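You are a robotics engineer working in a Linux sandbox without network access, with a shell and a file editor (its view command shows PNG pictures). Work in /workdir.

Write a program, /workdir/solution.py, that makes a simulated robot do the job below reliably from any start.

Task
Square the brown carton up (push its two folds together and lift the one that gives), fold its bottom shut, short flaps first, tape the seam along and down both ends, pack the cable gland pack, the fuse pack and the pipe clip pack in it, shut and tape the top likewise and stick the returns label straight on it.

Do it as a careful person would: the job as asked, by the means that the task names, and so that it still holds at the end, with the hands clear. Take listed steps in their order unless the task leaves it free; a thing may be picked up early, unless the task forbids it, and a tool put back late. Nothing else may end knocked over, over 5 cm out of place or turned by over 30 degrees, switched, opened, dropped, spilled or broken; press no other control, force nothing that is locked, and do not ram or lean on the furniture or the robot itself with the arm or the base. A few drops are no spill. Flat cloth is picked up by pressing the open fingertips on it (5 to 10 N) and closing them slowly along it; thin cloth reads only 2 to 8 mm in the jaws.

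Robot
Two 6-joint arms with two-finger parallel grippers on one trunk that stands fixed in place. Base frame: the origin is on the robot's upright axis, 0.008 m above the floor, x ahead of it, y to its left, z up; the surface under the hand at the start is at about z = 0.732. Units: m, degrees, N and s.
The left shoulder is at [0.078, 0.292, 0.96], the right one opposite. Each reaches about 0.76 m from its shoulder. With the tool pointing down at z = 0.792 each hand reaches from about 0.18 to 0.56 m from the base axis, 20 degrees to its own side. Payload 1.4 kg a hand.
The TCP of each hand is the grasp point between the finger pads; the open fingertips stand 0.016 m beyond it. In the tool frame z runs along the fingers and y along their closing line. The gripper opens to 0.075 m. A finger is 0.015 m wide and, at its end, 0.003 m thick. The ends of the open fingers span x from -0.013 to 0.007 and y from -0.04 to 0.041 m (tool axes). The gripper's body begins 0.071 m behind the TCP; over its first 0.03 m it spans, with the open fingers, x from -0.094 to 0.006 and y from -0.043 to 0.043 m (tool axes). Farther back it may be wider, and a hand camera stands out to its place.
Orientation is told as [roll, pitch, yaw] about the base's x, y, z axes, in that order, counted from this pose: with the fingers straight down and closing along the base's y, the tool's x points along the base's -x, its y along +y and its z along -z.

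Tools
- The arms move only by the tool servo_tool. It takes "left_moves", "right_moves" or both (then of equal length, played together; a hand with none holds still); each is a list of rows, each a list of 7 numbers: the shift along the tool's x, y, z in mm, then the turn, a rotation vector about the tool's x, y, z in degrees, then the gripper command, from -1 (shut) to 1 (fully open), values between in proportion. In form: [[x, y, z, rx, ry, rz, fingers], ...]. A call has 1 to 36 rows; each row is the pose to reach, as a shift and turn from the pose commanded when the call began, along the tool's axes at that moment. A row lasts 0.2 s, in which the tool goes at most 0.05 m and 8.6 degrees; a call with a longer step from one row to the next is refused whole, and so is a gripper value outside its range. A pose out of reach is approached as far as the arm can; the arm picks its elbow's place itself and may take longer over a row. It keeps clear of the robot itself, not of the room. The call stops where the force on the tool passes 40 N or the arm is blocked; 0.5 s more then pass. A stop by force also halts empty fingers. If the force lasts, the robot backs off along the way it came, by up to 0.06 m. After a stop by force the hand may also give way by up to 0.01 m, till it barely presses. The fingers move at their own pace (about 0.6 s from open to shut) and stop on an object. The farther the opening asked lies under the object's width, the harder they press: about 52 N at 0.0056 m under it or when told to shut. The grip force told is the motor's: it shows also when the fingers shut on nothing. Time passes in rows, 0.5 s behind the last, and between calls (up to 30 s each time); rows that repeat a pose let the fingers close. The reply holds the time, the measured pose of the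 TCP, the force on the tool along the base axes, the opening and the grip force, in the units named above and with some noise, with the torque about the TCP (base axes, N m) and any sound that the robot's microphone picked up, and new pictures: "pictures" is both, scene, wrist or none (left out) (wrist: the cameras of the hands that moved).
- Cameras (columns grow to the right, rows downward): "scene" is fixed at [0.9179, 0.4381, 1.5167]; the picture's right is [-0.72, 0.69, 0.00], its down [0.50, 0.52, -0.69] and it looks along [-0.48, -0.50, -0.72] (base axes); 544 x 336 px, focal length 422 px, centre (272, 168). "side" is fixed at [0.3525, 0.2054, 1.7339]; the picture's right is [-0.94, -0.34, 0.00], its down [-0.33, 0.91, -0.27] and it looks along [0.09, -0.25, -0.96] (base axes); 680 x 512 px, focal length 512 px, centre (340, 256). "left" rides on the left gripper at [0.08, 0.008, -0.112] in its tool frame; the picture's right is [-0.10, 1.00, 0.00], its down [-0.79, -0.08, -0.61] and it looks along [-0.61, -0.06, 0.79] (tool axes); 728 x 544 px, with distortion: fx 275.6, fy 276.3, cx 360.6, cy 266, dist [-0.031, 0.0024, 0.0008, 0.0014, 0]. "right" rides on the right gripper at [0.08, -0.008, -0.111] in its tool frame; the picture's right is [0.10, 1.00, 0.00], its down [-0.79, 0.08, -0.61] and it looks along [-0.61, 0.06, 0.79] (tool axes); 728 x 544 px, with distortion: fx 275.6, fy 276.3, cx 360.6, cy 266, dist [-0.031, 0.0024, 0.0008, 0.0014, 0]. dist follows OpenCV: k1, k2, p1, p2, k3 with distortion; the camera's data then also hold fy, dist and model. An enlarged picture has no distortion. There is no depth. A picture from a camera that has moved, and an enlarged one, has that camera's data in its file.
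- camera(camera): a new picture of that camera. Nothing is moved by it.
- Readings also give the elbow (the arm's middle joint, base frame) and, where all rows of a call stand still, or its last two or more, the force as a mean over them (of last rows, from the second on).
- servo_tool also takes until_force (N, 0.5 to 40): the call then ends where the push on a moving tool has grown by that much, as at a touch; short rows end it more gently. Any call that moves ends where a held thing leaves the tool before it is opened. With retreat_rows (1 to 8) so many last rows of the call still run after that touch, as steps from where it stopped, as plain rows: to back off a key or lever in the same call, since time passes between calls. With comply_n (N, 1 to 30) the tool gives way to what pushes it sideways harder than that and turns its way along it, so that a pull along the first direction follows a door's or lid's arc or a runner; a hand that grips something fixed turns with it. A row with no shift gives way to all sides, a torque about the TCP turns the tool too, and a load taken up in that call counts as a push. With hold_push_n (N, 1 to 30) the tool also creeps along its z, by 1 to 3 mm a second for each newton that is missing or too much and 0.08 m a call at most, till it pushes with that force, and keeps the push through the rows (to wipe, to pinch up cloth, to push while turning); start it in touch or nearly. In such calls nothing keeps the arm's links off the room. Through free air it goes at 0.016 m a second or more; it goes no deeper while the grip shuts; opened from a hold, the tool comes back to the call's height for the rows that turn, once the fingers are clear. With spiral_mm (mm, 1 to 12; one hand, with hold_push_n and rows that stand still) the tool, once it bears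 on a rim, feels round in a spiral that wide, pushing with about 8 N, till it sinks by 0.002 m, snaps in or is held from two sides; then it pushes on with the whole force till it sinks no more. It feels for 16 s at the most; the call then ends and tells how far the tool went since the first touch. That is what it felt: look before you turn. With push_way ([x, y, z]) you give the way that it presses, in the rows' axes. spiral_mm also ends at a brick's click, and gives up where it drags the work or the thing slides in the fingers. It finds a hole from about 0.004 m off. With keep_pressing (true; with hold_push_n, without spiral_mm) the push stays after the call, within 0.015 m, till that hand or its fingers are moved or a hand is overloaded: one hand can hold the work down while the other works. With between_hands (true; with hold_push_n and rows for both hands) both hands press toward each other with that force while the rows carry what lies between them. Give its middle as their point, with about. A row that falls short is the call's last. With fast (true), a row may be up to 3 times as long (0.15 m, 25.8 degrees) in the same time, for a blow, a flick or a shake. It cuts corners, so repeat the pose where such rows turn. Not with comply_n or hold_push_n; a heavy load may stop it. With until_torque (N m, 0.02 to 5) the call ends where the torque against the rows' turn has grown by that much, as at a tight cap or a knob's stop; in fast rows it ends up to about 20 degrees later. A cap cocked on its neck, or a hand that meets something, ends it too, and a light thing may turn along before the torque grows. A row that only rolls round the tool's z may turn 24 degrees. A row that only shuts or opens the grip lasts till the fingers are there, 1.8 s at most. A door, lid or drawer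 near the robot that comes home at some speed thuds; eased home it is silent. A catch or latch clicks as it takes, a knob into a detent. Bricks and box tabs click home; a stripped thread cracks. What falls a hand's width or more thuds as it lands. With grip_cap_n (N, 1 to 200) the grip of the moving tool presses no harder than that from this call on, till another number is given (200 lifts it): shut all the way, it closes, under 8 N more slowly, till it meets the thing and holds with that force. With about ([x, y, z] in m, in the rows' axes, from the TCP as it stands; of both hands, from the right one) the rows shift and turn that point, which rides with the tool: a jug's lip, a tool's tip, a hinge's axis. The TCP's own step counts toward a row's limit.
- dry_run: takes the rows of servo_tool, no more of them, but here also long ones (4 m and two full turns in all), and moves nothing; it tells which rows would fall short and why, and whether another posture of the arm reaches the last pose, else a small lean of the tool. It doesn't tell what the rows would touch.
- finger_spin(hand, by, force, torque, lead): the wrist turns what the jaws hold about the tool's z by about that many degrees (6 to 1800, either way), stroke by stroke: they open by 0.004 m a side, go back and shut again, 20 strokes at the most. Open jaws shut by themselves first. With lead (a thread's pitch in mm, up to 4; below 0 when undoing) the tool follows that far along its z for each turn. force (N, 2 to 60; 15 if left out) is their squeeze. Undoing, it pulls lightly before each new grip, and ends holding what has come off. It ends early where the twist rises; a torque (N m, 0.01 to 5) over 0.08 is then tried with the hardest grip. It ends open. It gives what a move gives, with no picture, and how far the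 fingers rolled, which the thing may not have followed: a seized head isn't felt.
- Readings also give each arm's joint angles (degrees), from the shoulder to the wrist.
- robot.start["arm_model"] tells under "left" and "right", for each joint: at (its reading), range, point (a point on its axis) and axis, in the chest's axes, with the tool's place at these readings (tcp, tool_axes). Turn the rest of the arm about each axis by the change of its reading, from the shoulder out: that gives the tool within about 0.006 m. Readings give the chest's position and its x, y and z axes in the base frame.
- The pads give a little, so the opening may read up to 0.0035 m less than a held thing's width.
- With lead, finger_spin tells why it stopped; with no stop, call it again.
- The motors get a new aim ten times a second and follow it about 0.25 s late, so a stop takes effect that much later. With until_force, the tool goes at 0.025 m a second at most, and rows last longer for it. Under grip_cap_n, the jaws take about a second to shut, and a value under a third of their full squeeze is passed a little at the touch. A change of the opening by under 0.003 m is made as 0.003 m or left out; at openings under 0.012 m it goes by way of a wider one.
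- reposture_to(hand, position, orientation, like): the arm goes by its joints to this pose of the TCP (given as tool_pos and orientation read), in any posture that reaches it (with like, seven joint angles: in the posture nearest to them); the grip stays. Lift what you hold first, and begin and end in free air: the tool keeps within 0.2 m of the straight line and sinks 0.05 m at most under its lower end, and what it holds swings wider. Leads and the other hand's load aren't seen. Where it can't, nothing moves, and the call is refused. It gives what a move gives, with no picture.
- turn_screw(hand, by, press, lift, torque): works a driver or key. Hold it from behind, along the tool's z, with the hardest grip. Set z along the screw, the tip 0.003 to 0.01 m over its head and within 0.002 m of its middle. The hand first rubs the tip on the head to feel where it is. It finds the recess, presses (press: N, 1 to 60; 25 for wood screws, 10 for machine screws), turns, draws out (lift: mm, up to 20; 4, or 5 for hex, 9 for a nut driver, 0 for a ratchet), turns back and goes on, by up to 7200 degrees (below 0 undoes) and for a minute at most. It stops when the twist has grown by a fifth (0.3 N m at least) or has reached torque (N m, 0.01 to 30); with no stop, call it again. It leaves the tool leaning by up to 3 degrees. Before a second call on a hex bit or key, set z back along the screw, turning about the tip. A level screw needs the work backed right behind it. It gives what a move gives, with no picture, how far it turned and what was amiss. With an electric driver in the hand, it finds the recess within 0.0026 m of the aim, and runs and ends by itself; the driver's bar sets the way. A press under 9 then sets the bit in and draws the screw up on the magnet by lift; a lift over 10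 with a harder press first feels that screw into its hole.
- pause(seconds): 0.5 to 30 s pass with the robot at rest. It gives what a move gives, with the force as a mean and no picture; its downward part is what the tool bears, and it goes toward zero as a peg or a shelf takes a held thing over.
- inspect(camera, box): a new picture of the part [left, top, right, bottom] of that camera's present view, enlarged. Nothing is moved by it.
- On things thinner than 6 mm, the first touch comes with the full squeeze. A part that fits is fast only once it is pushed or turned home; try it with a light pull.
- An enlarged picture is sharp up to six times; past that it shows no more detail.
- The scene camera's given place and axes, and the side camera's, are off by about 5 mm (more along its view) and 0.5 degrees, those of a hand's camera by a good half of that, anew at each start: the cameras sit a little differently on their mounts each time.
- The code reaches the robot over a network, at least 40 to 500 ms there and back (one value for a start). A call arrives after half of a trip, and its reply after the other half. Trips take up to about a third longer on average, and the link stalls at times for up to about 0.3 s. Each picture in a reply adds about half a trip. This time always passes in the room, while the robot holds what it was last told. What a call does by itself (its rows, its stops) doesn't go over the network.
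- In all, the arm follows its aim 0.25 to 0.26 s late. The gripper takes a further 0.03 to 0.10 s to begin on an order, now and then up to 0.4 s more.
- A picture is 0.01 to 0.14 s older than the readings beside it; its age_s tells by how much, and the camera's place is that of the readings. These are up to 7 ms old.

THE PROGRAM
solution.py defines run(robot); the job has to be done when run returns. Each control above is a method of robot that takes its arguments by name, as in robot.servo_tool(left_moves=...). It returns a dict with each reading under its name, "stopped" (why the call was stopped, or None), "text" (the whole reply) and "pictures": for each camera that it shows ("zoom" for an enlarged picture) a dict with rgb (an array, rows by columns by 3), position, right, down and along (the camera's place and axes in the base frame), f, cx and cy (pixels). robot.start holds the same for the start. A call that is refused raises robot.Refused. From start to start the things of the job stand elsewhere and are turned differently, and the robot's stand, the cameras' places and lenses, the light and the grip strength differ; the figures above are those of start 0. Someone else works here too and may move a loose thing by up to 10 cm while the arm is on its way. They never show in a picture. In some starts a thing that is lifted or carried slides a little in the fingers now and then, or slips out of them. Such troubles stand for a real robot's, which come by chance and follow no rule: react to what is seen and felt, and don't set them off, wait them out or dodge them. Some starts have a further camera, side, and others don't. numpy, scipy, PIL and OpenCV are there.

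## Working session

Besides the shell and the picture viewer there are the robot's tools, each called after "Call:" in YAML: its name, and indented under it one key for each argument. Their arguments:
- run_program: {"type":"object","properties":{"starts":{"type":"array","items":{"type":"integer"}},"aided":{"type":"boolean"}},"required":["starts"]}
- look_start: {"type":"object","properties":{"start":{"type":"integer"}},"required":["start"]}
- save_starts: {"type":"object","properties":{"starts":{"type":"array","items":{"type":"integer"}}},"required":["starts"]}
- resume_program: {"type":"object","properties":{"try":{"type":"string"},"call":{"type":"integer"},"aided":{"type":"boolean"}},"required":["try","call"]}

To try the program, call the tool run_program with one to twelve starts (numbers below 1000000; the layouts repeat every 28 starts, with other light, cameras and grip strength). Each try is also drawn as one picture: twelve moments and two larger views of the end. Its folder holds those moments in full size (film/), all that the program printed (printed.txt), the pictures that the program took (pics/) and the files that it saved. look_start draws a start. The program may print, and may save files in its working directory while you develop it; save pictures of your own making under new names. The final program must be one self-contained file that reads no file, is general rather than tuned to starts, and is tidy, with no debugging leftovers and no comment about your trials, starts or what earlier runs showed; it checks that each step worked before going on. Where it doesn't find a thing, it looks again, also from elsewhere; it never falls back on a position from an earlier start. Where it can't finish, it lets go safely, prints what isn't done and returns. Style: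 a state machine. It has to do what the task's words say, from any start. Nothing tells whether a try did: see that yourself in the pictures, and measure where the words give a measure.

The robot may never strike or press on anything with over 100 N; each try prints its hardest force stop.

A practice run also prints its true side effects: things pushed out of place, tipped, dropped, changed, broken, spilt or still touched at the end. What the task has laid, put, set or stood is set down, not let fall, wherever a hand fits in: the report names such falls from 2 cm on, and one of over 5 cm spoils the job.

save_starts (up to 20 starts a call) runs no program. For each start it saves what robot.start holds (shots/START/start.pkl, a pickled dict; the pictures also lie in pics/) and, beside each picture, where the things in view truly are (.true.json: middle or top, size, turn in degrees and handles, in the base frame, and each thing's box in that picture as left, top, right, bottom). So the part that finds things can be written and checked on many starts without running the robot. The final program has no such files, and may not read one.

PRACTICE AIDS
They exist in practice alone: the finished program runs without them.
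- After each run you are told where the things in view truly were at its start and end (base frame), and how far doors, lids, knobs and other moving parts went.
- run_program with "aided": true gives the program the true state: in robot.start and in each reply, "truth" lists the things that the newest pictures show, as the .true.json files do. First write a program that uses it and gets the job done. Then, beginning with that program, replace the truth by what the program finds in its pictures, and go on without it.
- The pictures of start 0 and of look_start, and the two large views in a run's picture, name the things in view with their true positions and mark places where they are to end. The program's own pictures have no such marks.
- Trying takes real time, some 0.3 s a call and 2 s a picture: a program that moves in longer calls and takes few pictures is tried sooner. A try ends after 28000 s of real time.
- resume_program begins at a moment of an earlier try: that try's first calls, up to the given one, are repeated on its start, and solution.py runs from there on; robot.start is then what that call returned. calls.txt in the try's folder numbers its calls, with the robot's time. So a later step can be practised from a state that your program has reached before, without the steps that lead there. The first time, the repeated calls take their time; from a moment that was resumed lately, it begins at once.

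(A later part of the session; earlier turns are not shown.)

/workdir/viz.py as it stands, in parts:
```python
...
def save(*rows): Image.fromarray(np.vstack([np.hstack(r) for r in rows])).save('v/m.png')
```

View /workdir/v/m.png

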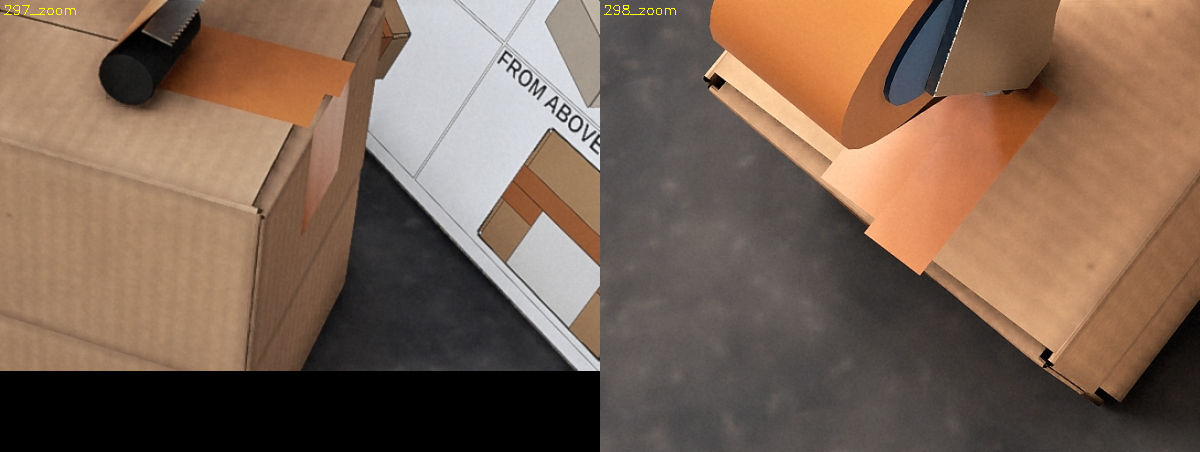

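```bash
cd /workdir; cat plan.py room.py
```

```text
# ---------------------------------------------------------------- choosing how to hold the tool

ATTITUDES = np.array([rot(Z, az) @ rot(Y, -lean) @ rot(Z, spin - az) @ DOWN for lean in range(0, 91, 10)
                      for az in np.linspace(0, 360, max(1, round(36 * sin(lean))), endpoint=False)
                      for spin in range(0, 360, 15)])


def at(points, R, contact=TIP):
    """Tool poses, one for each attitude and point, that bring the contact to the points."""
    points = np.reshape(points, (-1, 3))
    T = np.zeros(R.shape[:-2] + (len(points), 4, 4))
    T[..., :3, :3] = R[..., None, :, :]
    T[..., :3, 3] = points - (R @ contact)[..., None, :]
    T[..., 3, 3] = 1
    return T


class Options:
    """Sequences of poses by which an arm could do a step, rated by how well they keep from the arm's
    limits and from the obstacles, which are given for each pose. The fingers' ends may touch things."""

    def __init__(self, arm, poses, obstacles, gaps=0.0, cost=0.0, most=400, touch=True):
        poses = np.asarray(poses)
        free = leeway(arm.sign, poses).min(1)
        cost = cost + 3 * np.exp(-free.clip(0) / 7)
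        order = np.array([k for k in np.argsort(cost) if free[k] > 3], int)
        if len(order) > most:
            order = order[(np.linspace(0, 1, most) ** 2 * (len(order) - most)).astype(int) + np.arange(most)]
        if not len(order):
            raise Setback('the %s arm cannot reach' % arm.name)
        q = ik(arm.sign, poses[order])[0]
        balls = np.stack([arm.balls(q[:, k], g) for k, g in enumerate(np.broadcast_to(gaps, q.shape[1]))], 1)
        rest = np.delete(balls, [0, 1, 10, 11], -2) if touch else balls
        wanted = np.linalg.norm(rest[0, 0, :, :3] - app(poses[order[0], 0], TIP), axis=-1)
        wanted = np.clip(0.3 * wanted, 0.005 if touch else 0.02, 0.03)
        room = np.min([(o.distance(rest[:, k, :, :3]) - rest[:, k, :, 3]) / wanted
                       for k, some in enumerate(obstacles) for o in some + TRUNK], (0, 2))
        fits = room > -0.1
        if not fits.any():
            raise Setback('the %s arm has no room' % arm.name)
        self.poses, self.balls = poses[order][fits], balls[fits]
        self.cost = (cost[order] + 3 * np.exp(-3 * room))[fits]
        self.rating = np.full(len(poses), np.inf)
        self.rating[order[fits]] = self.cost

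    def beside(self, balls):
        """The costs with the other arm's balls, given for each pose, in the way."""
        mine, theirs = self.balls[..., :3], balls[..., :3]
        squares = dot(mine, mine)[..., None] + dot(theirs, theirs)[..., None, :] - 2 * mine @ np.swapaxes(theirs, -1, -2)
        room = (np.sqrt(squares.clip(0)) - self.balls[..., 3:] - balls[..., None, :, 3]).min((1, 2, 3))
        return self.cost + 4 * np.exp(-room / 0.015), room

    def best(self, balls=None):
        cost, room = (self.cost, np.ones(len(self.cost))) if balls is None else self.beside(balls)
        k = cost.argmin()
        if room[k] < 0.004:
            raise Setback('the arms would be in each other\'s way')
        return Plan(self.poses[k], self.balls[k], cost[k])


Plan = namedtuple('Plan', 'poses balls cost')


def together(a, b):
    """The best plans for two arms that go through their poses side by side."""
    found = []
    for i in {0, a.beside(b.balls[b.cost.argmin()])[0].argmin()}:
        for _ in range(2):
            j = b.beside(a.balls[i])[0].argmin()
            cost = a.beside(b.balls[j])[0]
            i = cost.argmin()
        found.append((cost[i] + b.cost[j], j))
    j = min(found)[1]
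    return a.best(b.balls[j]), Plan(b.poses[j], b.balls[j], b.cost[j])


def leaning(toward, within):
    """The attitudes whose fingers point within an angle of a direction, and a cost for how far they are off it."""
    along = ATTITUDES[:, :, 2] @ unit(toward)
    return ATTITUDES[along > cos(within)], 1 - along[along > cos(within)]


# ---------------------------------------------------------------- the carton

LENGTH, WIDTH, FLAP, BOARD, SLOT = 0.22, 0.15, 0.075, 0.004, 0.006
OPENED, SHUT = (0, 0, 0, 0), (90, 90, 90, 90)


def cuboid(size, middle=(0, 0, 0)):
    return np.array([(x, y, z) for x in (-0.5, 0.5) for y in (-0.5, 0.5) for z in (-0.5, 0.5)]) * size + middle


def flap_frame(B, side, angle=0.0, corner=90.0):
    """The frame of an upper flap: origin on its hinge, z toward its edge, x out of its outer face. B is the
    carton's frame, with x along the seam toward the right. Sides count from there: 0 and 2 are the short ones."""
    if side % 2:
        hinge = pose((0.075 * cos(corner), 0.075 * sin(corner), 0.0505), rot(Z, 90))
    else:
        hinge = pose((0.11, 0, 0.047), rot(Z, corner - 90))
    return B @ np.diag([-1, -1, 1, 1] if side > 1 else [1] * 4) @ hinge @ pose((BOARD / 2, 0, 0), rot(Y, -angle))


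def carton_pieces(B, upper=OPENED, lower=OPENED, corner=90.0):
    """The corners of the walls and flaps."""
    pieces = []
    for side in range(4):
        span, height = (LENGTH, 0.101) if side % 2 else (WIDTH, 0.094)
        pieces.append(app(flap_frame(B, side, 0, corner), cuboid((BOARD, span, height), (0, 0, -height / 2))))
        flap = cuboid((BOARD, span - SLOT, FLAP), (0, 0, FLAP / 2))
        pieces.append(app(flap_frame(B, side, upper[side], corner), flap))
        pieces.append(app(flap_frame(B @ np.diag([1, 1, -1, 1]), side, lower[side], corner), flap))
    return pieces


def carton_blocks(B, angles=OPENED):
    """Walls and upper flaps of the standing carton. A flap whose angle is None is left out."""
    blocks = []
    for side, angle in enumerate(angles):
        span = LENGTH if side % 2 else WIDTH
        blocks.append(Block(flap_frame(B, side), (BOARD, span, 0.175), (0, 0, -0.0875)))
        if angle is not None:
            blocks.append(Block(flap_frame(B, side, angle), (BOARD, span, FLAP), (0, 0, FLAP / 2)))
    return blocks


def carton_hull(B, corner=90.0, top=0.1265):
    """One block round the carton and its flaps."""
    return Block(B, (0.228 + WIDTH * abs(cos(corner)), 0.008 + WIDTH * sin(corner), top + 0.1265), (top - 0.1265) / 2 * Z)


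def rim(length, width, z=0.0):
    """Points all round a rectangle."""
    t = np.linspace(-0.5, 0.5, 9)
    return np.array([p for a in t for b in (-0.5, 0.5) for p in ((a * length, b * width, z), (b * length, a * width, z))])


def spacing(poses, points, obstacles):
    """How far the points of a thing keep from the obstacles at each of its poses."""
    placed = np.swapaxes(poses[..., :3, :3] @ points.T, -1, -2) + poses[..., None, :3, 3]
    return np.min([o.distance(placed).min(-1) for o in obstacles], 0)


def places(xs, ys, yaws, z):
    return np.array([pose((x, y, z), R) for R in [rot(Z, yaw) for yaw in yaws] for x in xs for y in ys])


def pads_first(toward, within):
    """Those of them in which the pads' ends, which grip better than the fingers' backs, meet a face in that direction."""
    R, off = leaning(toward, within)
    level = np.abs(R[:, :, 1] @ unit(toward)) < 0.12
    return R[level], off[level]


# ---------------------------------------------------------------- the things on the table

def disc(radius, middle):
    return np.array([(radius * cos(a), radius * sin(a), 0) for a in range(0, 360, 18)]) + middle


class Thing:
    """Something that stands on the table: the pieces of it that show a colour, the box that encloses it,
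    and the stretch of table and the turns in which it is looked for."""

    def __init__(self, name, colour, pieces, size, middle, region, yaws, load=None):
        self.name, self.colour, self.pieces, self.region, self.yaws = name, colour, pieces, region, yaws
        self.size, self.middle, self.load = np.array(size), np.array([*middle, size[2] / 2]), load
        self.T = self.held = None

    def burden(self, arm, held):
        """Tells an arm that it holds the thing, with the tool at this pose in the thing's frame."""
        H, load = inv(held), self.load
        arm.carry(load.weight, app(H, load.middle), app(H, load.contact), np.column_stack([app(H, load.balls[:, :3]), load.balls[:, 3]]))
        return arm

    def find_hold(self, view, tool):
        """Between the jaws the thing can have slid and swung. Returns the tool's pose in its frame, or None."""
        def hold(x):
            return self.held @ pose(x[:3], rot(Y, x[3]))

        x, share = max((fit([view], lambda x: [app(tool @ inv(hold(x)), piece) for piece in self.pieces], self.colour, guess,
                            (0.02, 0.002, 0.02, 10), (0.016, 0.008, 0.004, 0.002))
                        for guess in [np.zeros(4), *np.diag([0.02, 0, -0.02, 15])[[0, 2, 3]], *np.diag([-0.02, 0, 0, -15])[[0, 3]]]),
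                       key=lambda found: found[1])
        return hold(x * [1, 0, 1, 1]) if share > 0.5 else None

    def block(self, T=None):
        return Block(self.T if T is None else T, self.size, self.middle)

    def refine(self, views, z, guess, reaches=(0.016, 0.008, 0.004)):
        x, share = fit(views, lambda x: [app(place(x, z), piece) for piece in self.pieces], self.colour, guess,
                       (0.02, 0.02, 10), reaches)
        return share, place(x, z)

    def candidates(self, views, z, region):
        corners = np.concatenate(self.pieces)
        extent = np.sqrt(np.ptp(corners[:, 0]) * np.ptp(corners[:, 1]))
        step = 0.02 if extent > 0.2 else 0.008
        spots = patches(views, self.colour, *region, z + min(0.08, 0.9 * corners[:, 2].max()), extent)
        radius = 5 * step + np.linalg.norm(self.middle[:2]) * 1.5
        return sorted((search(views, self.pieces, self.colour, np.array([*spot[:2], z]), radius, step, self.yaws)
                       for spot in spots), key=lambda found: -found[0])

    def find(self, views, z, enough=0.55):
        """Looks for the thing where it was last, then anywhere. Returns whether it was found."""
        tries = []
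        if self.T is not None:
            tries.append(self.refine(views, z, [*self.T[:2, 3], heading(self.T[:, 0])]))
        if not tries or tries[0][0] < 0.8:
            tries += [self.refine(views, z, x) for _, x in self.candidates(views, z, self.region)[:1]]
        share, T = max(tries, key=lambda found: found[0], default=(0, None))
        if share > enough:
            self.T = T
        return share > enough


LEFT_PART, MIDDLE_PART = ((0.1, -0.25), (0.9, 0.65)), ((0.25, -0.45), (0.7, 0.2))
RIGHT_PART, BACK_PART = ((0.1, -0.85), (0.85, -0.2)), ((0.45, -0.5), (1.0, 0.45))
FLAT = pose((0, 0, 0.0066), rot(X, 90))
LABEL_HEIGHT = 0.0755
HUB, HANDLE = disc(0.0365, (-0.001, 0.009, 0.054)), cuboid((0.126, 0.02, 0.029), (-0.125, -0.02, 0.03))
SLANT = pose(R=rot(X, -29.5))
ROLLER = np.array([0.105, -0.0555, 0.029])

# What matters in carrying a thing: its weight and middle, its working point, balls that enclose it, its width
# between the jaws, and how wide they open and how hard they grip for it.
Load = namedtuple('Load', 'weight middle contact balls width gap force')
GUN = Load(4.3, [0, -0.01, 0.029], ROLLER,
           np.array([(0.03 * cos(a), 0.009 + 0.03 * sin(a), 0.029, 0.031) for a in range(0, 360, 60)]
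                    + [(0.07, -0.04, 0.029, 0.028), (0.092, -0.05, 0.015, 0.016), (0.092, -0.05, 0.043, 0.016)]
                    + [(x, -0.02, 0.029, 0.018) for x in (-0.08, -0.11, -0.14, -0.17)]), 0.022, 0.05, 200)


def pack_load(size):
    radius = size[2] / 2
    balls = [(x, y, radius, radius) for x in np.linspace(-1, 1, 4) * (size[0] / 2 - 0.7 * radius)
             for y in np.array([-1, 1]) * (size[1] / 2 - 0.7 * radius)]
    return Load(1.0, radius * Z, radius * Z, np.array(balls), size[1], OPEN, 25)


class Room:
    """The table and what stands on it."""

    def __init__(self):
        self.z, self.edge = 0.74, None
        self.flat = Thing('carton', 'brown', carton_pieces(FLAT, corner=2), (0.37, 0.25, 0.013), (0, 0),
                          MIDDLE_PART, range(-170, 1, 10))
        self.gun = Thing('tape gun', 'blue', [HUB, HANDLE], (0.307, 0.125, 0.058), (-0.038, -0.003),
                         RIGHT_PART, range(-64, 65, 8), GUN)
        self.label = Thing('returns label', 'white', [cuboid((0.076, 0.114, 0.0002), (0, 0, LABEL_HEIGHT))],
                           (0.12, 0.118, 0.075), (0, 0.026), LEFT_PART, range(-180, 0, 10))
        self.leaflet = Thing('leaflet', 'white', [app(SLANT, cuboid((0.42, 0.002, 0.303), (0, 0, 0.1515)))],
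                             (0.42, 0.193, 0.265), (0, 0.0965), BACK_PART, range(-140, -39, 5))
        self.packs = [Thing(name, colour, [cuboid(size, (0, 0, size[2] / 2))], size, (0, 0), LEFT_PART, range(0, 180, 12), pack_load(size))
                      for name, colour, size in (('cable gland pack', 'yellow', (0.1, 0.054, 0.04)),
                                                 ('fuse pack', 'green', (0.078, 0.054, 0.02)),
                                                 ('pipe clip pack', 'red', (0.095, 0.05, 0.038)))]

    def around(self, *without):
        """What the arms have to keep clear of, apart from the carton."""
        blocks = [Block(pose((0.5, 0, self.z - 0.1)), (2, 3, 0.2)),
                  Block(self.leaflet.T @ SLANT, (0.42, 0.1, 0.31), (0, 0.05, 0.155))]
        if self.label not in without:
            blocks.append(Block(self.label.T, (0.076, 0.114, 0.002), (0, 0, LABEL_HEIGHT)))
        loose = [thing for thing in [self.gun] + self.packs if thing not in without and thing.T is not None and thing.held is None]
        return blocks + [thing.block() for thing in [self.label] + loose]

    def find_edge(self, views):
        """Finds the table's front edge, as a frame whose x points onto the table."""
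        spots = grid((0, -0.7), (0.8, 0.6), 0.005, self.z)
        light, seen = np.moveaxis([view.read('light', spots) for view in views], 1, 0)
        light = np.ma.median(np.ma.masked_array(light, seen == 0), 0).filled(np.nan).astype(np.float32)
        light[self.flat.block().distance(spots) < 0.01] = np.nan
        lines, middle = grid((-0.3, -0.4), (-0.11, 0.55), 0.005, 0), self.flat.T[:3, 3]
        best = (0, -0.15, 0)
        for turn in range(-45, 46):
            outer, inner = (sample(light, (app(pose(middle, rot(Z, turn)), lines + d * X) - spots[0, 0]) / 0.005, np.nan)
                            for d in (-0.01, 0.01))
            score = np.nansum(np.clip(outer - inner, -0.04, 0.04), 0)
            best = max(best, (score.max(), lines[0, score.argmax(), 0], turn))
        self.edge = pose(middle, rot(Z, best[2])) @ pose(best[1] * X)

    def inset(self, points):
        """How far points are from the table's front edge."""
        return app(inv(self.edge), points)[..., 0]


class Carton:
    """The opened carton: its frame, the angle at its corners and the angles of its upper and lower flaps."""

    def __init__(self, B, corner=90.0, upper=OPENED, lower=OPENED):
        self.B, self.corner, self.upper, self.lower = B, corner, upper, lower

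    def pieces(self):
        return carton_pieces(self.B, self.upper, self.lower, self.corner)

    def blocks(self):
        return [carton_hull(self.B, self.corner, 0.053 + FLAP * max(0, cos(min(self.upper))))]

    def find(self, views, loose):
        """Fits the carton to the views, near where it was or else up to a hand's width from there."""
        loose = list(loose)

        def state(x):
            upper = np.array(self.upper, float)
            upper[loose] = x[4:]
            return pose((*x[:2], self.B[2, 3]), rot(Z, x[2]) @ self.B[:3, :3]), upper, self.lower, x[3]

        def refined(x):
            return fit(views, lambda x: carton_pieces(*state(x)), 'brown', [*x, self.corner, *np.array(self.upper)[loose]],
                       [0.02, 0.02, 10, 6] + [12] * len(loose), (0.024, 0.012, 0.006, 0.004))

        x, share = refined([*self.B[:2, 3], 0])
        if share < 0.75:
            pieces = [piece - self.B[:3, 3] for piece in self.pieces()]
            other = refined(search(views, pieces, 'brown', self.B[:3, 3], 0.12, 0.015, range(-35, 36, 7))[1])
            x, share = max((x, share), other, key=lambda found: found[1])
        if share > 0.55:
            self.B, self.upper, _, self.corner = state(x)
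        return share > 0.55


# ---------------------------------------------------------------- calibration

def nudge(x):
    return pose(x[:3], Rotation.from_rotvec(x[3:], degrees=True).as_matrix())


Shot = namedtuple('Shot', 'camera tool view')


def calibrate(shots, pieces, guess):
    """Finds the errors of the arms and of the camera mounts under which all shots show the flat carton in
    one place. Returns them with that place (x, y, yaw, z), and corrects the shots' views."""
    signs, cameras = {'left': 1, 'right': -1}, sorted({shot.camera for shot in shots})
    spread = np.array([1, 1, 1, 2, 2, 2, 0.004, 0.004, 0.004] * 2 + [0.003, 0.003, 0.004, 0.4, 0.4, 0.4] * len(cameras)
                      + [0.05, 0.05, 10, 0.01])
    x = start = np.r_[np.zeros(len(spread) - 4), guess]
    seats = np.array([inv(shot.tool) @ shot.view.T for shot in shots])
    taken = {name: [shot.camera == name for shot in shots] for name in signs}
    joints = {name: ik(signs[name], np.array([shot.tool for shot in shots])[taken[name]])[0] for name in signs}

    def unpack(x):
        errors = {name: (v[:6], v[6:]) for name, v in zip(signs, x[:18].reshape(2, 9))}
        mounts = {camera: nudge(v) for camera, v in zip(cameras, x[18:-4].reshape(-1, 6))}
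        tools = np.tile(pose(), (len(shots), 1, 1))
        for name, (offset, shift) in errors.items():
            tools[taken[name]] = pose(shift) @ fk(signs[name], joints[name] + offset)[0]
        poses = tools @ seats @ [mounts[shot.camera] for shot in shots]
        return errors, mounts, poses, app(place(x[-4:], x[-1]), pieces)

    def match(view, placed, reaches):
        def shape(v):
            return app(view.T @ nudge(v) @ inv(view.T), placed)

        v, share = fit([view], shape, 'brown', np.zeros(6), [0.02] * 3 + [6] * 3, reaches)
        rays, ends, _ = view.edges(shape(v), 'brown', 0.004)
        good = (np.abs(misses(view.T, np.concatenate(shape(v)), rays, ends)) < 0.002) & (share > 0.6)
        return rays[good], ends[good]

    def off(x):
        poses, placed = unpack(x)[2:]
        return np.concatenate([misses(T, np.concatenate(placed), *seen) for T, seen in zip(poses, found)])

    for reaches in ((0.04, 0.02, 0.008, 0.004), (0.01, 0.004)):
        found = [match(shot.view, unpack(x)[3], reaches) for shot in shots]
        x = least_squares(lambda x: np.r_[np.arcsinh(off(x) / 0.005), (x - start) / spread], x, x_scale=spread, max_nfev=15).x
        for shot, T in zip(shots, unpack(x)[2]):
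            shot.view.T = T
    if np.mean([len(rays) > 0 for rays, _ in found]) < 0.75 or np.percentile(np.abs(off(x)), 90) > 0.004:
        raise Setback('the pictures do not agree on where the carton lies')
    return *unpack(x)[:2], x[-4:]
```

```bash
cd /workdir && cat step1.py job1.py
```

```text
# ---------------------------------------------------------------- taking things up and putting them down

Holds = namedtuple('Holds', 'taken held cost')


def backed(poses, by=0.06):
    return poses @ pose(-by * Z)


def pack_holds(pack):
    """Ways to take a pack across its width. Taken with the jaws askew, it rights itself between them."""
    ways = [(yaw, tilt, roll) for yaw in (0, 180) for tilt in range(-60, 61, 10) for roll in (-20, -10, 0, 10, 20)]
    tip = max(0.006, pack.size[2] - 0.024) * Z
    held = np.array([at(tip, rot(Z, yaw) @ rot(Y, tilt) @ DOWN)[0] for yaw, tilt, _ in ways])
    taken = np.array([shifted(turned(T, tip, X, roll), max(0, 0.04 * sin(abs(roll)) + 0.003 - tip[2]) * Z)
                      for T, (_, _, roll) in zip(held, ways)])
    return Holds(taken, held, np.array([(tilt / 50) ** 2 + (roll / 400 / pack.size[2]) ** 2 for _, tilt, roll in ways]))


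def plan_carry(arm, thing, holds, spots, around, cost=0.0):
    """How to take a thing and where of the spots to put it: the tool in its frame, taking and holding, and the spot."""
    gap = thing.load.gap
    taking = rate_holds(arm, thing.T @ holds.taken, around, gap, holds.cost)
    good = np.flatnonzero(taking < taking.min() + 2.5)
    putting = rate_holds(arm, (spots[:, None] @ holds.held[good]).reshape(-1, 4, 4), around, gap,
                         np.add.outer(cost + np.zeros(len(spots)), taking[good]).ravel())
    spot, k = divmod(putting.argmin(), len(good))
    return holds.taken[good[k]], holds.held[good[k]], spots[spot]


def plan_aside(arm, room, pack, claimed):
    """A plan to put a pack within easy reach and clear of the claimed points."""
    spots = places(np.arange(0.2, 0.62, 0.02), np.arange(0.0, 0.62, 0.02), range(0, 360, 30), room.z)
    around, outline = room.around(pack), grid((-0.05, -0.04), (0.05, 0.04), 0.02, 0.01).reshape(-1, 3)
    free = np.minimum(spacing(spots, outline, around[1:] + [Balls(np.insert(claimed, 3, 0.01, 1))]), room.inset(spots[:, :3, 3]) - 0.05)
    good = (free > 0.008) & (app(inv(room.edge), spots[:, :3, 3])[:, 1] < 0.6)
    return plan_carry(arm, pack, pack_holds(pack), spots[good], around, 2 * np.exp(-free[good] / 0.02))


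# ---------------------------------------------------------------- squaring the carton and standing it up

LYING = pose((-0.02, 0, 0.079), rot(X, 90))


def at_folds(corner, roll=0.0, foot=0.035, off=0.0, slants=(0, 0)):
    """The two tools at the folds of the opening carton, in the frame of the flat one. The carton is opened by
    `corner` and rolled about its lowest hinge, which lies at `foot`. While it is flat the trailing fingers stand
    on the table, which puts the leading ones at the height of the folds."""
    hinge = np.array([foot, 0, BOARD])
    folds = hinge + LENGTH * (sin(roll) * Z - cos(roll) * X), hinge + WIDTH * (cos(corner - roll) * X + sin(corner - roll) * Z)
    across, notched = unit(folds[1] - folds[0]), ramp(corner, 20, 70)
    left = rot(Z, slants[0] / 3) @ rot(X, slants[0]) @ rot(Y, -np.interp(corner, [30, 70, 140], [20, 35, 48]))
    right = rot(X, slants[1]) @ rot(Y, np.interp(corner, [0, 70, 140], [25, 50, 58]))
    return (at(folds[0] - (0.003 + off) * across, left @ aim(-Z, x=-Y), TIP + [0.005, -0.003, 0])[0],
            at(folds[1] + (0.002 - 0.006 * notched + off) * across, right @ aim(-Z, x=-Y), TIP + [0.005, 0.0105 * (1 - notched), 0])[0])


def overfolded(corner):
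    """The roll that keeps the folds level while the carton is folded past square, and where its foot is then."""
    return corner, 0.6 * max(0, corner - 70), np.interp(corner, [70, 140], [0.035, 0.06])


def resting(B, table, lift=0.0, ends=(-0.1265, 0.1265)):
    """The carton raised or lowered until it is a given height over the table."""
    return shifted(B, (table + lift - app(B, [(0, y, z) for y in (-0.079, 0.079) for z in ends])[:, 2].min()) * Z)


def stand_path(B, work):
    """Hanging by its flap the carton droops, so it is turned a little past upright."""
    return tipping(B, shifted(work, 0.1265 * Z), work[2, 3], [(0, 0), (0.25, 0.015), (0.5, 0.025), (0.8, 0.025), (1.07, 0.02), (1.04, 0)])


def plan_stand(arm, path, corner, around):
    """The tool holds the upper long flap along the path. It comes at it a little from above."""
    ways, slants = [], np.arange(-60, 1, 10)
    for slant in slants:
        poses = path @ flap_frame(pose(), 1, 0, corner) @ pose((0, 0.075 * cos(corner), 0.057), rot(X, slant) @ aim(-Z, x=Y))
        poses[0] = turned(poses[0], poses[0, :3, 3], path[0, :3, 0], -12)
        ways.append([shifted(poses[0], 0.05 * path[0, :3, 2]), *poses, backed(poses[-1], 0.07)])
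    return Options(arm, ways, [around] * len(ways[0]), 0.05, (slants / 50) ** 2).best()


def plan_place(room):
    """Where the carton is best stood to be worked on."""
    spots = places(np.arange(0.38, 0.55, 0.01), np.arange(-0.26, -0.03, 0.01), (-42, -46, -50, -54), room.z)
    off = (spots[:, :2, 3] - [0.46, -0.13]) / [0.04, 0.07]
    cost = dot(off, off) + ((heading(spots[:, :, 0].T) + 50) / 6) ** 2
    outline = rim(0.228, 0.158, 0.03)
    for thing, wanted in ((room.leaflet, 0.06), (room.label, 0.08)):
        cost += np.exp((wanted - spacing(spots, outline, [thing.block()])) / 0.02)
    cost += np.exp((0.115 - room.inset(spots[:, :3, 3])) / 0.015)
    return spots[cost.argmin()]


def rate_squaring(arms, spots, around):
    """For each place of the flat carton, the cost of squaring it there and the slants of the two tools."""
    slants = np.arange(0, 31, 10)
    stages = np.array([[at_folds(*stage, slants=(slant, slant)) for stage in
                        ((2, 0, 0.035, 0.012), (70,), overfolded(135), (85, 0, 0.09, 0.03))] for slant in slants])
    costs = np.array([Options(arm, (spots[:, None, None] @ stages[:, :, k]).reshape(-1, 4, 4, 4), [around[1:]] * 4, 0.015,
                              np.tile((slants / 22) ** 2, len(spots)), 5000, False).rating.reshape(len(spots), -1)
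                      for k, arm in enumerate(arms)])
    return costs.min(2).sum(0), slants[costs.argmin(2)].T


def plan_layout(arms, room, work):
    """The path along which the flat carton is slid to where it can be squared and stood up (one pose if it lies
    there), and the points of the table that all this claims."""
    F, around = room.flat.T, room.around(*room.packs)
    things = [thing.block() for thing in (room.leaflet, room.label, room.gun)]
    outline = rim(0.374, 0.253, 0.01)
    claim = np.vstack([outline, rim(0.5, 0.08, 0.01)])
    spots = places(work[0, 3] + np.arange(-0.08, 0.07, 0.02), np.arange(-0.24, 0.05, 0.02), range(-110, -59, 10), room.z)
    spots = np.array([F, *spots[(spacing(spots, outline, things) > 0.02) & (room.inset(spots[:, :3, 3]) > 0.12)]])
    cost = rate_squaring(arms, spots, around)[0] + [2 * (T != F).any() + np.dot(apart(T, F), [5, 0.02]) for T in spots]
    cost += 1.5 * sum(spacing(spots, claim, [pack.block()]) < 0.015 for pack in room.packs)
    least, best = min(0.012, spacing(F, outline, things) - 0.002), (np.inf,)
    for k in np.argsort(cost):
        if cost[k] >= best[0]:
            break
        stand = stand_path(spots[k] @ LYING, work)
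        slides = [np.array([shifted(blend(F, spots[k], t), -swerve * np.sqrt(4 * t * (1 - t)) * room.edge[:3, 0])
                            for t in np.linspace(0, 1, 7 if k else 1)]) for swerve in (0, 0.03, 0.06)]
        slides = [path for path in slides if spacing(path, outline, things).min() > least]
        with suppress(Setback):
            total = (cost[k] + plan_stand(arms[0], stand, 90, around).cost
                     + np.exp((0.012 - spacing(stand, cuboid((0.25, 0.158, 0.253)), around[1:])) / 0.008).sum())
            if slides and total < best[0]:
                points = [app(T, outline) for T in slides[0]] + [app(spots[k], claim), app(work, grid((-0.2, -0.12), (0.2, 0.12), 0.04, 0.01))]
                best = total, slides[0], np.vstack([p.reshape(-1, 3) for p in points])
    if len(best) == 1:
        raise Setback('there is no room to square the carton')
    return best[1:]


def plan_slide(arms, path, points, obstacles):
    R, off = pads_first(-Z, 61)
    options = [Options(arm, at([app(T, point) for T in path] + [app(path[0], point + 0.03 * Z)], R),
                       [obstacles] * (len(path) + 1), 0, 2 * off) for arm, point in zip(arms, points)]
    return [plan._replace(poses=plan.poses[:-1]) for plan in (together(*options) if len(arms) == 2 else [options[0].best()])]


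def tipping(B, there, table, stages, ends=(-0.1265, 0.1265)):
    """The carton on its way to a pose, with its seam level. Stages give the share of the way and the lift."""
    turn = wrap(heading(there[:, 0]) - heading(B[:, 0]))
    roll = heading((B[:3, :3].T @ rot(Z, -turn) @ there[:3, 1])[1:])
    return np.array([resting(pose(blend(B, there, min(t, 1))[:3, 3], rot(Z, turn * min(t, 1)) @ B[:3, :3] @ rot(X, roll * t)),
                             table, lift, ends) for t, lift in stages])


def in_reach(arm, room, pack):
    holds = pack_holds(pack)
    with suppress(Setback):
        return rate_holds(arm, pack.T @ holds.taken, room.around(pack), OPEN, holds.cost).min() < 5


def rate_holds(arm, poses, around, gap, cost):
    return Options(arm, np.stack([backed(poses), poses], 1), [around] * 2, gap, cost).rating


def plan_draw(room, pack, obstacles):
    """A straight path that brings a pack nearer to the left arm."""
    home = np.array([0.35, 0.3, room.z]) - pack.T[:3, 3]
    paths = np.array([[shifted(pack.T, t * rot(Z, turn) @ unit(home)) for t in np.linspace(0, length, 6)]
                      for turn in range(-60, 61, 10) for length in (0.06, 0.1, 0.14, 0.18)])
    ends = paths[:, -1, :3, 3]
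    free = np.minimum(spacing(paths[:, 1:], rim(*pack.size[:2], 0.01), obstacles).min(1), room.inset(ends) - 0.05)
    return paths[(np.linalg.norm(ends - pack.T[:3, 3] - home, axis=1) + 0.1 * np.exp(-free / 0.01)).argmin()]


class Squaring(Looking):
    """From the flat carton to the tube that stands bottom up."""

    def arrange(self):
        """Makes room: puts packs aside and slides the flat carton to where both hands can get at its folds."""
        room, body = self.room, self.body
        self.work = plan_place(room)
        for _ in range(4):
            self.sight(room.flat)
            path, claimed = plan_layout(body.arms, room, self.work)
            for pack in room.packs:
                if pack.block().distance(claimed).min() < 0.01:
                    self.put_aside(pack, claimed)
            if len(path) == 1:
                return self.square
            across = 0.1 * path[3, 1, :3]
            self.slide(body.arms, path, [0.01 * Z + across, 0.011 * Z - across], room.around())
            room.flat.T = path[-1]
        raise Setback('the flat carton does not slide into place')

    def square(self):
        """Pushes the folds together, lifts the right one, and folds the carton well past square, since it springs back."""
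        body, room = self.body, self.room
        slants = rate_squaring(body.arms, room.flat.T[None], room.around(*room.packs))[1][0]

        def ways(stage, force, down=(0, 0), raised=0.0):
            A, B = (room.flat.T @ T for T in at_folds(*stage, slants=slants))
            push = force * unit(app(B, TIP) - app(A, TIP))
            return (Way(A, push * [1, 1, 0] - down[0] * Z, 0),
                    Way(shifted(B, raised * Z), -push - down[1] * Z, 0.015 if stage[0] < 40 else 0.025))

        def squeeze(*steps, speed=0.06):
            for step in steps:
                body.move(*ways(*step), speed=speed)
            return np.linalg.norm(app(self.left.T, TIP) - app(self.right.T, TIP))

        def let_go():
            body.move(*(backed(arm.goal, 0.05) for arm in body.arms), speed=0.1)

        flat, beside = (2,), (2, 0, 0.035, 0.009)
        self.bring({arm: Way(shifted(way.T, 0.04 * Z), gap=way.gap) for arm, way in zip(body.arms, ways(beside, 0))})
        if not self.sight(room.flat):
            return self.arrange
        span = squeeze((beside, 0), (beside, 0, (4, 3)), (flat, 8, (4, 3)), (flat, 12, (5, 4)), speed=0.05)
        squeeze((flat, 14, (5, -1), 0.02), (flat, 21, (6, -1), 0.03), speed=0.04)
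        if squeeze(((18,), 20, (5, 0)), ((26,), 16, (4, 0)), ((34,), 13, (4, 0))) > span - 0.018:
            squeeze(((18,), 13, (4, 0)), (flat, 10), (beside, 0))
            let_go()
            raise Setback('the carton has not opened')
        squeeze(((45,), 9, (4, 0)), ((57,), 6, (4, 0)), ((70,), 5, (3, 0)))
        squeeze(*((overfolded(corner), 5, (-0.5, -0.5)) for corner in (90, 110, 125, 140)), speed=0.08)
        body.wait(8)
        squeeze(((120, 22, 0.08), 3), ((97, 0, 0.09), 1.5), ((88, 0, 0.09), 0.5), ((80, 0, 0.09, 0.012), 0))
        let_go()
        self.carton = Carton(room.flat.T @ LYING)
        self.locate()
        return self.stand

    def stand(self):
        """Takes the lying tube by the upper flap of its bottom and stands it on its other end."""
        body, arm, carton = self.body, self.left, self.carton
        path = stand_path(carton.B, self.work)
        poses = plan_stand(arm, path, carton.corner, self.room.around()).poses
        self.rest(self.right, self.obstacles(), 15)
        body.travel(arm, poses[0], self.obstacles(), 0.05)
        body.go(arm, [poses[1], Way(shifted(poses[1], 0.005 * Z), gap=0.018)], speed=0.1)
        if body.grip(arm, 0, 40) < 0.001:
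            raise Setback('the flap was missed')
        arm.carry(1.0, app(inv(poses[2]), path[1, :3, 3]))
        body.go(arm, list(poses[2:-2]), speed=0.12)
        body.settle(arm)
        body.go(arm, poses[-2], speed=0.04)
        arm.carry()
        body.go(arm, [poses[-2], Way(poses[-2], gap=0.012)], rest=3)
        body.grip(arm, 0.05)
        body.go(arm, poses[-1], speed=0.1)
        carton.B = shifted(self.work, 0.1265 * Z)
        self.locate()
        return self.turn_gun
```

```bash
cd /workdir && cat step2.py job2.py; cat old/e12.py | head -70
```

```text
# ---------------------------------------------------------------- folding the flaps

def short_gap(angle):
    return np.interp(angle, [60, 100], [0.05, 0])


def short_poses(B, side, R, angles):
    """A tool pushes a short flap in with the pad of its outer finger."""
    poses = at([app(flap_frame(B, side, a), [0.003, 0, 0.057]) + 0.008 * B[:3, 1] for a in angles], R)
    outer = np.sign(R[..., 1] @ flap_frame(B, side)[:3, 0])[..., None] * R[..., 1]
    poses[..., :3, 3] -= outer[..., None, :] * short_gap(angles)[:, None] / 2
    return poses


def plan_shorts(arms, B, around):
    options, angles = [], (0, 60, 90, 115)
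    obstacles = [around + carton_blocks(B, (None, 0, None, 0))] * (len(angles) + 1)
    for arm, side in zip(arms, (2, 0)):
        out = flap_frame(B, side)[:3, 0]
        R, off = leaning(-Z - 0.5 * out, 55)
        keep = (np.abs(R[:, :, 1] @ out) > 0.65) & (R[:, :, 2] @ out < 0.2)
        poses = short_poses(B, side, R[keep], angles)
        options.append(Options(arm, np.concatenate([backed(poses[:, :1], 0.04), poses], 1), obstacles, short_gap((0, *angles)),
                               (2 * off + 3 * (R[:, :, 0] @ out) ** 2)[keep]))
    return together(*options)


Stride = namedtuple('Stride', 'angle gap inward up')
STRIDES = [Stride(15, 0.065, 0.022, 0.10), Stride(15, 0.065, 0.022, 0.03), Stride(15, 0.065, 0.02, 0),
           Stride(35, 0.035, 0.011, 0), Stride(60, 0.01, 0.007, 0.002)]


def astride(B, pitch, stride):
    """The jaws lie on both sides of the far long flap's end, the inner fingertip on the short flap."""
    H = flap_frame(B, 1, stride.angle)
    R = aim(cos(pitch) * B[:3, 0] - sin(pitch) * H[:3, 2], x=-H[:3, 2] - B[:3, 0])
    inner = app(B, [-0.078, 0.075 - stride.inward, 0.048 + stride.up])
    return at(inner + stride.gap / 2 * H[:3, 0], R, TIP + 0.007 * X)[0]


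def plan_far_flap(arms, B, around):
    """The left hand folds the far long flap, and both hands keep a short flap down under it."""
    def scene(short, far=0):
        return around + carton_blocks(B, (short, far, short, 0))

    R, off = leaning(-Z, 65)
    return together(Options(arms[0], [[astride(B, 14, stride) for stride in STRIDES]], [around] * 5, [s.gap for s in STRIDES]),
                    Options(arms[1], at([app(B, [0.065, -0.02, 0.049 + up]) for up in (0.1, 0.04, 0, 0, 0)], R),
                            [scene(70), scene(70), scene(92), scene(92, 30), scene(92, 55)], 0, 2 * off))


def on_long_flap(B, side, angle, off=0.002):
    return app(flap_frame(B, side, angle), [off, 0.045 if side == 1 else -0.005, 0.058])


def plan_push(arm, carton, side, around, other):
    """A fingertip shuts a long flap."""
    B, angles = carton.B, np.linspace(carton.upper[side], 90, 3)[[0, 0, 1, 2]]
    R, off = leaning(-flap_frame(B, side, angles[2] - 10)[:3, 0], 55)
    points = [on_long_flap(B, side, *place) for place in zip(angles, (0.03, 0.002, 0.002, 0.002))]
    scenes = [around + carton_blocks(B, np.where(np.arange(4) == side, angle, carton.upper)) for angle in angles]
    return Options(arm, at(points, R), scenes, 0, 2 * off).best(other.balls(other.q)[None])


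def plan_cover(arm, B, around, other):
    ways = [(pitch, yaw) for pitch in range(30, 66, 5) for yaw in range(-30, 31, 10)]
    poses = []
    for pitch, yaw in ways:
        R = rot(Z, yaw) @ aim(cos(pitch) * B[:3, 0] - sin(pitch) * Z, x=-B[:3, 0] - Z)
        poses.append([shifted(covering(B, R, 45).T, 0.05 * Z), covering(B, R, 90).T])
    return Options(arm, poses, [around + carton_blocks(B, SHUT)] * 2, 0.044,
                   np.array([(yaw / 30) ** 2 + ((pitch - 50) / 30) ** 2 for pitch, yaw in ways])).best(other)


def covering(B, R, angle, force=0.0):
    """Two fingertips, one on each long flap."""
    _, y, z = app(flap_frame(pose(), 1, angle), [0.002, 0, 0.055])
    return Way(at(app(B, [-0.06, 0, z]), R, TIP + 0.007 * X)[0], -force * Z, min(OPEN, 2 * y / abs(R[:, 1] @ B[:3, 1])))


def plan_free(arm, B, around, other):
    """A fingertip presses the left short flap down, since its edge has caught the far flap."""
    R, off = leaning(-Z, 50)
    return Options(arm, at([app(B, [-0.048, -0.025, z]) for z in (0.15, 0.047)], R),
                   [around + carton_blocks(B, (88, 30, None, 0))] * 2, 0, off).best(other.balls(other.q)[None])


class Folding(Squaring):
    """Folding the flaps of whichever end is up."""

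    def fold_short_flaps(self):
        """Both hands push them in at once, and past level, since they spring back."""
        body, B = self.body, self.locate((0, 2))
        plans = plan_shorts(body.arms, B, self.room.around())
        self.bring({arm: Way(plan.poses[0], gap=short_gap(0)) for arm, plan in zip(body.arms, plans)})
        for angle, force in ((0, 0), (20, 3.5), (40, 4.5), (60, 4.5), (75, 4), (90, 3), (102, 2.5), (114, 2.5)):
            body.move(*(Way(short_poses(B, side, plan.poses[0, :3, :3], [angle])[0],
                            -force * flap_frame(B, side, angle)[:3, 0], short_gap(angle))
                        for plan, side in zip(plans, (2, 0))), speed=0.08)
            if not body.settle(*body.arms, within=0.012):
                raise Setback('a short flap does not follow')
        body.wait(8)
        body.move(*([short_poses(B, side, plan.poses[0, :3, :3], [angle])[0] for angle in (90, 65)] for plan, side in zip(plans, (2, 0))), speed=0.08)
        body.move(*(backed(arm.goal, 0.08) for arm in body.arms), speed=0.1)
        self.carton.upper = (68, 0, 68, 0)
        return self.fold_long_flaps

    def fold_long_flaps(self):
        """The far flap goes half way and keeps the short ones down while the near one is shut. Let go, they spring
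        back only part of the way."""
        body, (left, right), B, around = self.body, self.body.arms, self.locate((1, 3)), self.room.around()
        fold, hold = plan_far_flap(body.arms, B, around)
        self.bring({left: Way(fold.poses[0], gap=STRIDES[0].gap), right: Way(hold.poses[0], gap=0)})
        for stride, mine, other in list(zip(STRIDES, fold.poses, hold.poses))[1:]:
            down = -3 * Z * (stride.up < 0.01)
            body.move(Way(mine, down, stride.gap), Way(other, down), speed=0.08)
        if body.grip(left, 0, 30) > 0.007:
            body.go(right, hold.poses[0], speed=0.1)
            hold = plan_free(right, B, around, left)
            body.travel(right, hold.poses[0], self.obstacles())
            body.go(right, [hold.poses[1], Way(hold.poses[1], -7 * Z)], speed=0.06, rest=5)
            if left.gap > 0.007:
                raise Setback('the far long flap is caught')
        pinch = left.T
        body.move(Way(pinch, -5 * Z), hold.poses[0], speed=0.1)
        self.carton.upper = (90, 57, 90, 0)
        left.carry(contact=app(inv(pinch) @ B, [-0.005, 0.06, 0.06]))
        force = self.shut_flap(right, 3, 0.75, lambda angle: turned(pinch, app(pinch, TIP + 0.012 * X), B[:3, 0], -20 * ramp(angle, 25, 60)))
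        left.carry()
        body.move([Way(left.T, gap=0.008), Way(shifted(left.T, 0.008 * B[:3, 1] + 0.018 * Z), gap=0.05)],
                  Way(right.goal, -(force + 4) * Z), speed=0.06, rest=2)
        body.go(left, backed(left.goal, 0.07), speed=0.1)
        self.carton.upper = (90, 32, 90, 90)
        self.shut_flap(left, 1, 0.4, lambda angle: right.goal)
        body.wait(5)
        body.move(*([shifted(arm.T, on_long_flap(B, side, 52, off) - on_long_flap(B, side, 90)) for off in (0.005, 0.04)]
                    for arm, side in ((left, 1), (right, 3))), speed=0.06)
        self.carton.upper = (88, 52, 88, 52)
        return self.take_gun

    def shut_flap(self, arm, side, share, beside):
        """A fingertip shuts a long flap with the force that this is found to take, which is returned. The other
        hand, which is on the carton, takes a share of that force and tells how the carton gives way."""
        body, carton, other, around = self.body, self.carton, self.body.other(arm), self.room.around()
        T = plan_push(arm, carton, side, around, other).poses[0]
        body.travel(arm, T, around + carton_blocks(carton.B, carton.upper), 0)
        self.glimpse()
        B, R, first = carton.B, T[:3, :3], carton.upper[side]
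        force, down, before = 0, other.force, other.error()
        body.go(arm, at(on_long_flap(B, side, first, 0.008), R)[0], speed=0.06)
        body.settle(arm, tries=1)
        for turn in (4, 9, 15, 22, 30, 38, 47, 58, 69, 80, 90):
            if first + turn <= 90:
                inward, force = -flap_frame(B, side, first + turn)[:3, 0], force + np.interp(turn, [22, 38], [2.3, 0.7])
                spot = on_long_flap(B, side, first + turn) + (other.error() - before) * [1, 1, 0]
                body.move(**{arm.name: Way(at(spot, R)[0], force * inward),
                             other.name: Way(beside(first + turn), down - share * force * inward * [1, 1, 0])}, speed=0.06)
                force = arm.resistance(inward)
                if force > 18 or np.linalg.norm(arm.error()) > 0.025:
                    raise Setback('a long flap is caught')
        return force
def turn(b, B, there, around, f=7):
    L, R = b.arms; path = quarter_turn(B, there, b.mem['z'])
    P, Q = plan_turn(b.arms, path, around); print(P.cost, Q.cost)
    O = around + [Block(B, (0.228, 0.158, 0.178), (0, 0, 0.0365))]
    b.travel(R, Q.poses[0], O, 0); b.travel(L, P.poses[0], O, 0.06); b.settle(L, R)
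    def ways(ks, f, w=0.5): return [[Way(p.poses[k], s * f * path[k][:3, 0] + w * Z) for k in ks] for p, s in ((P, 1), (Q, -1))]
    b.move(*ways([1], 0, 0), speed=0.06); b.rep(); b.angles()
    b.move(*ways([1], 3, 0)); b.move(*ways([1], f, 0)); b.rep(); b.angles()
    for ks in ((2,), (3,), (4,), (5,), (6,), (7,)):
        b.move(*ways(ks, f), speed=0.06); b.rep(); b.angles()
    b.move(*ways([7], 3, 0)); b.move(*ways([7], 0, 0)); b.move(*ways([8], 0, 0), speed=0.06); b.angles()
    print('want', fmt(app(path[-1], [0, 0, 0]), 1000), 'is', box_now(b))
    return path[-1]
def run(robot):
    b = Dev(robot); L, R = b.arms; z = b.mem['z']
    B = pose([0.509, -0.079, z + 0.079], rot(Z, -50) @ rot(X, 90))
    O = clutter(b, False) + [Block(b.mem['G'], (0.3, 0.13, 0.06), (-0.038, -0.003, 0.03))]
    B = turn(b, B, pose([0.46, -0.12, 0.8], rot(Z, -50)), O)
    b.mem['B'] = B; b.cam('scene'); b.save()
```

```bash
cd /workdir && cat old/p2.py; for r in 057 058 059; do echo $r; grep -v "^ *$" runs/${r}_start22/log.txt | cut -c1-170 | tail -22 | grep -v " l \|left" | tail -12; done
```

```text
def resting(B, table, lift=0.0):
    """The carton, shut at its -z end, raised or lowered until it stands on the table."""
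    corners = np.array([(0, y, z) for y in (-0.079, 0.079) for z in (-0.0525, 0.1255)])
    return shifted(B, (table + lift - app(B, corners)[:, 2].min()) * Z)


def quarter_turn(B, there, table):
    lifts = [(0, 0), (0, 0), (0.15, 0.02), (0.4, 0.02), (0.6, 0.02), (0.85, 0.02), (1, 0.01), (1, 0), (1, 0)]
    return [resting(blend(B, there, t), table, lift) for t, lift in lifts]


def plan_turn(arms, path, around):
    """The left hand turns the carton with two fingertips on an end wall; a right fingertip is the axle."""
    left, right = arms
    offs = [0.03] + [0] * (len(path) - 2) + [0.03]
    obstacles = [around + [Block(B, (0.228, 0.158, 0.178), (0, 0, 0.0365))] for B in path]
    ways = [(spin, tilt) for spin in range(0, 360, 10) for tilt in (-45, -30, -15, 10, 18, 26)]
    poses = []
    for spin, tilt in ways:
        R = rot(X, spin) @ rot(Y, 90 + tilt)
        corner = R @ [0.011 if tilt < 0 else -0.004, 0, 0.016]
        poses.append([B @ pose([-0.114 - off, 0, 0] - corner, R) for B, off in zip(path, offs)])
    R, off = leaning(-path[0][:3, 0] - path[-1][:3, 0], 68)
    points = [app(B, [0.114 + off, 0, 0.005]) for B, off in zip(path, offs)]
    return together(Options(left, poses, obstacles, 0.06), Options(right, at(points, R), obstacles, 0, off))
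057
188      wall 87.4 bbf=90 fbf=90 lbf=90 rbf=90 ('335,-128,869', -70.0, 90)
190      wall 87.4 bbf=90 fbf=90 lbf=90 rbf=90 ('334,-129,869', -69.0, 90)
194      wall 87.4 bbf=90 ftf=1 lbf=90 rbf=90 ('333,-132,869', -68.0, 90)
want 420,-100,821 is (array([ 0.405, -0.106,  0.869]), np.float64(-67.67557302918605))
1.3033595849034196 0.9470053041210524
199      wall 87.4 bbf=90 ftf=1 lbf=90 rbf=90 ('333,-131,869', -67.0, 90)
201      wall 87.4 bbf=90 ftf=1 lbf=90 ltf=3 rbf=90 ('341,-137,869', -60.0, 90)
202      wall 87.4 bbf=90 ftf=1 lbf=90 ltf=2 rbf=90 ('363,-146,918', -55.0, 99)
204      wall 87.4 bbf=90 btf=6 ftf=1 lbf=90 rbf=90 rtf=2 ('467,-112,931', -49.0, 152)
206      wall 87.4 bbf=90 btf=6 ftf=1 lbf=90 ltf=-2 rbf=90 rtf=2 ('470,-111,930', -49.0, 153)
210      wall 87.5 bbf=90 btf=1 ftf=1 lbf=90 ltf=1 rbf=90 rtf=2 ('507,-76,898', -50.0, 180)
want 460,-120,794 is (array([ 0.509, -0.079,  0.821]), np.float64(-49.53777250790666))
058
-x26 [-0.4 -0.1 -0.9] longwall z 11.0 d 1.2 F -19.6/21.0 d 2.5 F -18.4/22.0 d 2.8 F -17.0/21.9
-x26 [-0.4 -0.1 -0.9] shortflap z 8.3 d 1.6 F -28.3/43.6 d 2.6 F -26.9/43.7 d 3.0 F -25.3/43.5
+x20 [ 0.3  0.  -0.9] shortwall z 9.9 d 1.1 F -8.8/-13.5 d 2.3 F -7.7/-14.4 d 17.3 F -11.4/-23.8
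+x20 [ 0.3  0.  -0.9] longwall z 14.4 d 0.5 F -8.5/-7.5 d 1.2 F -7.1/-7.7 d 9.1 F -7.3/-10.3
+x20 [ 0.3  0.  -0.9] shortflap z 29.0 d -0.1 F 0.0/-0.0 d -0.1 F 0.0/-0.0 d -0.1 F 0.0/-0.0
side40 [ 0.1 -0.6 -0.8] shortwall z 8.3 d 0.8 F 2.1/6.8 d 1.9 F 3.5/7.4 d 13.0 F 3.5/6.6
side40 [ 0.1 -0.6 -0.8] longwall z 12.2 d 1.1 F 2.1/9.5 d 4.9 F 3.2/9.2 d 15.6 F 3.3/8.4
side40 [ 0.1 -0.6 -0.8] shortflap z 25.8 d 0.0 F 0.0/-0.0 d 0.0 F 0.0/-0.0 d 0.0 F 0.0/-0.0
74      wall 2.0  ('422,15,744', -84.0, 0)
059
1.889337106777706 1.540252133436503
214      wall 87.5 bbf=90 btf=1 fbf=90 lbf=90 rbf=90 rtf=1 ('518,-66,898', -49.0, 180)
216      wall 87.5 bbf=90 btf=1 fbf=90 lbf=90 rbf=90 rtf=1 ('521,-62,898', -52.0, 180)
217      wall 87.5 bbf=90 btf=1 fbf=90 lbf=90 rbf=90 rtf=1 ('550,-41,900', -52.0, 147)
218      wall 87.5 bbf=90 btf=1 ftf=1 lbf=90 rbf=90 rtf=1 ('552,-45,803', -53.0, 85)
219      wall 87.5 bbf=90 btf=1 fbf=90 ftf=1 lbf=90 rbf=90 rtf=1 ('537,-58,793', -53.0, 75)
220      wall 87.5 bbf=90 btf=1 fbf=90 ftf=1 lbf=90 rbf=90 rtf=1 ('532,-59,795', -53.0, 84)
221      wall 87.5 bbf=90 btf=1 fbf=90 ftf=1 lbf=90 rbf=90 rtf=1 ('533,-61,795', -53.0, 90)
222      wall 87.5 bbf=90 btf=1 fbf=90 ftf=1 lbf=90 rbf=90 rtf=1 ('535,-64,795', -53.0, 90)
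225      wall 87.4 bbf=90 btf=1 fbf=90 ftf=1 lbf=90 rbf=90 rtf=1 ('533,-63,795', -54.0, 90)
want 460,-120,794 is (array([ 0.473, -0.111,  0.795]), np.float64(-54.0475719999007))
```

```bash
cd /workdir && python3 -c "
from PIL import Image
o=Image.new('RGB',(1280,1200))
for k,r in enumerate(('058','059')): o.paste(Image.open(f'runs/{r}_start22/film.png').crop((0,0,1280,600)),(0,600*k))
o.save('v/m.png')"
```

```text
(no output)
```

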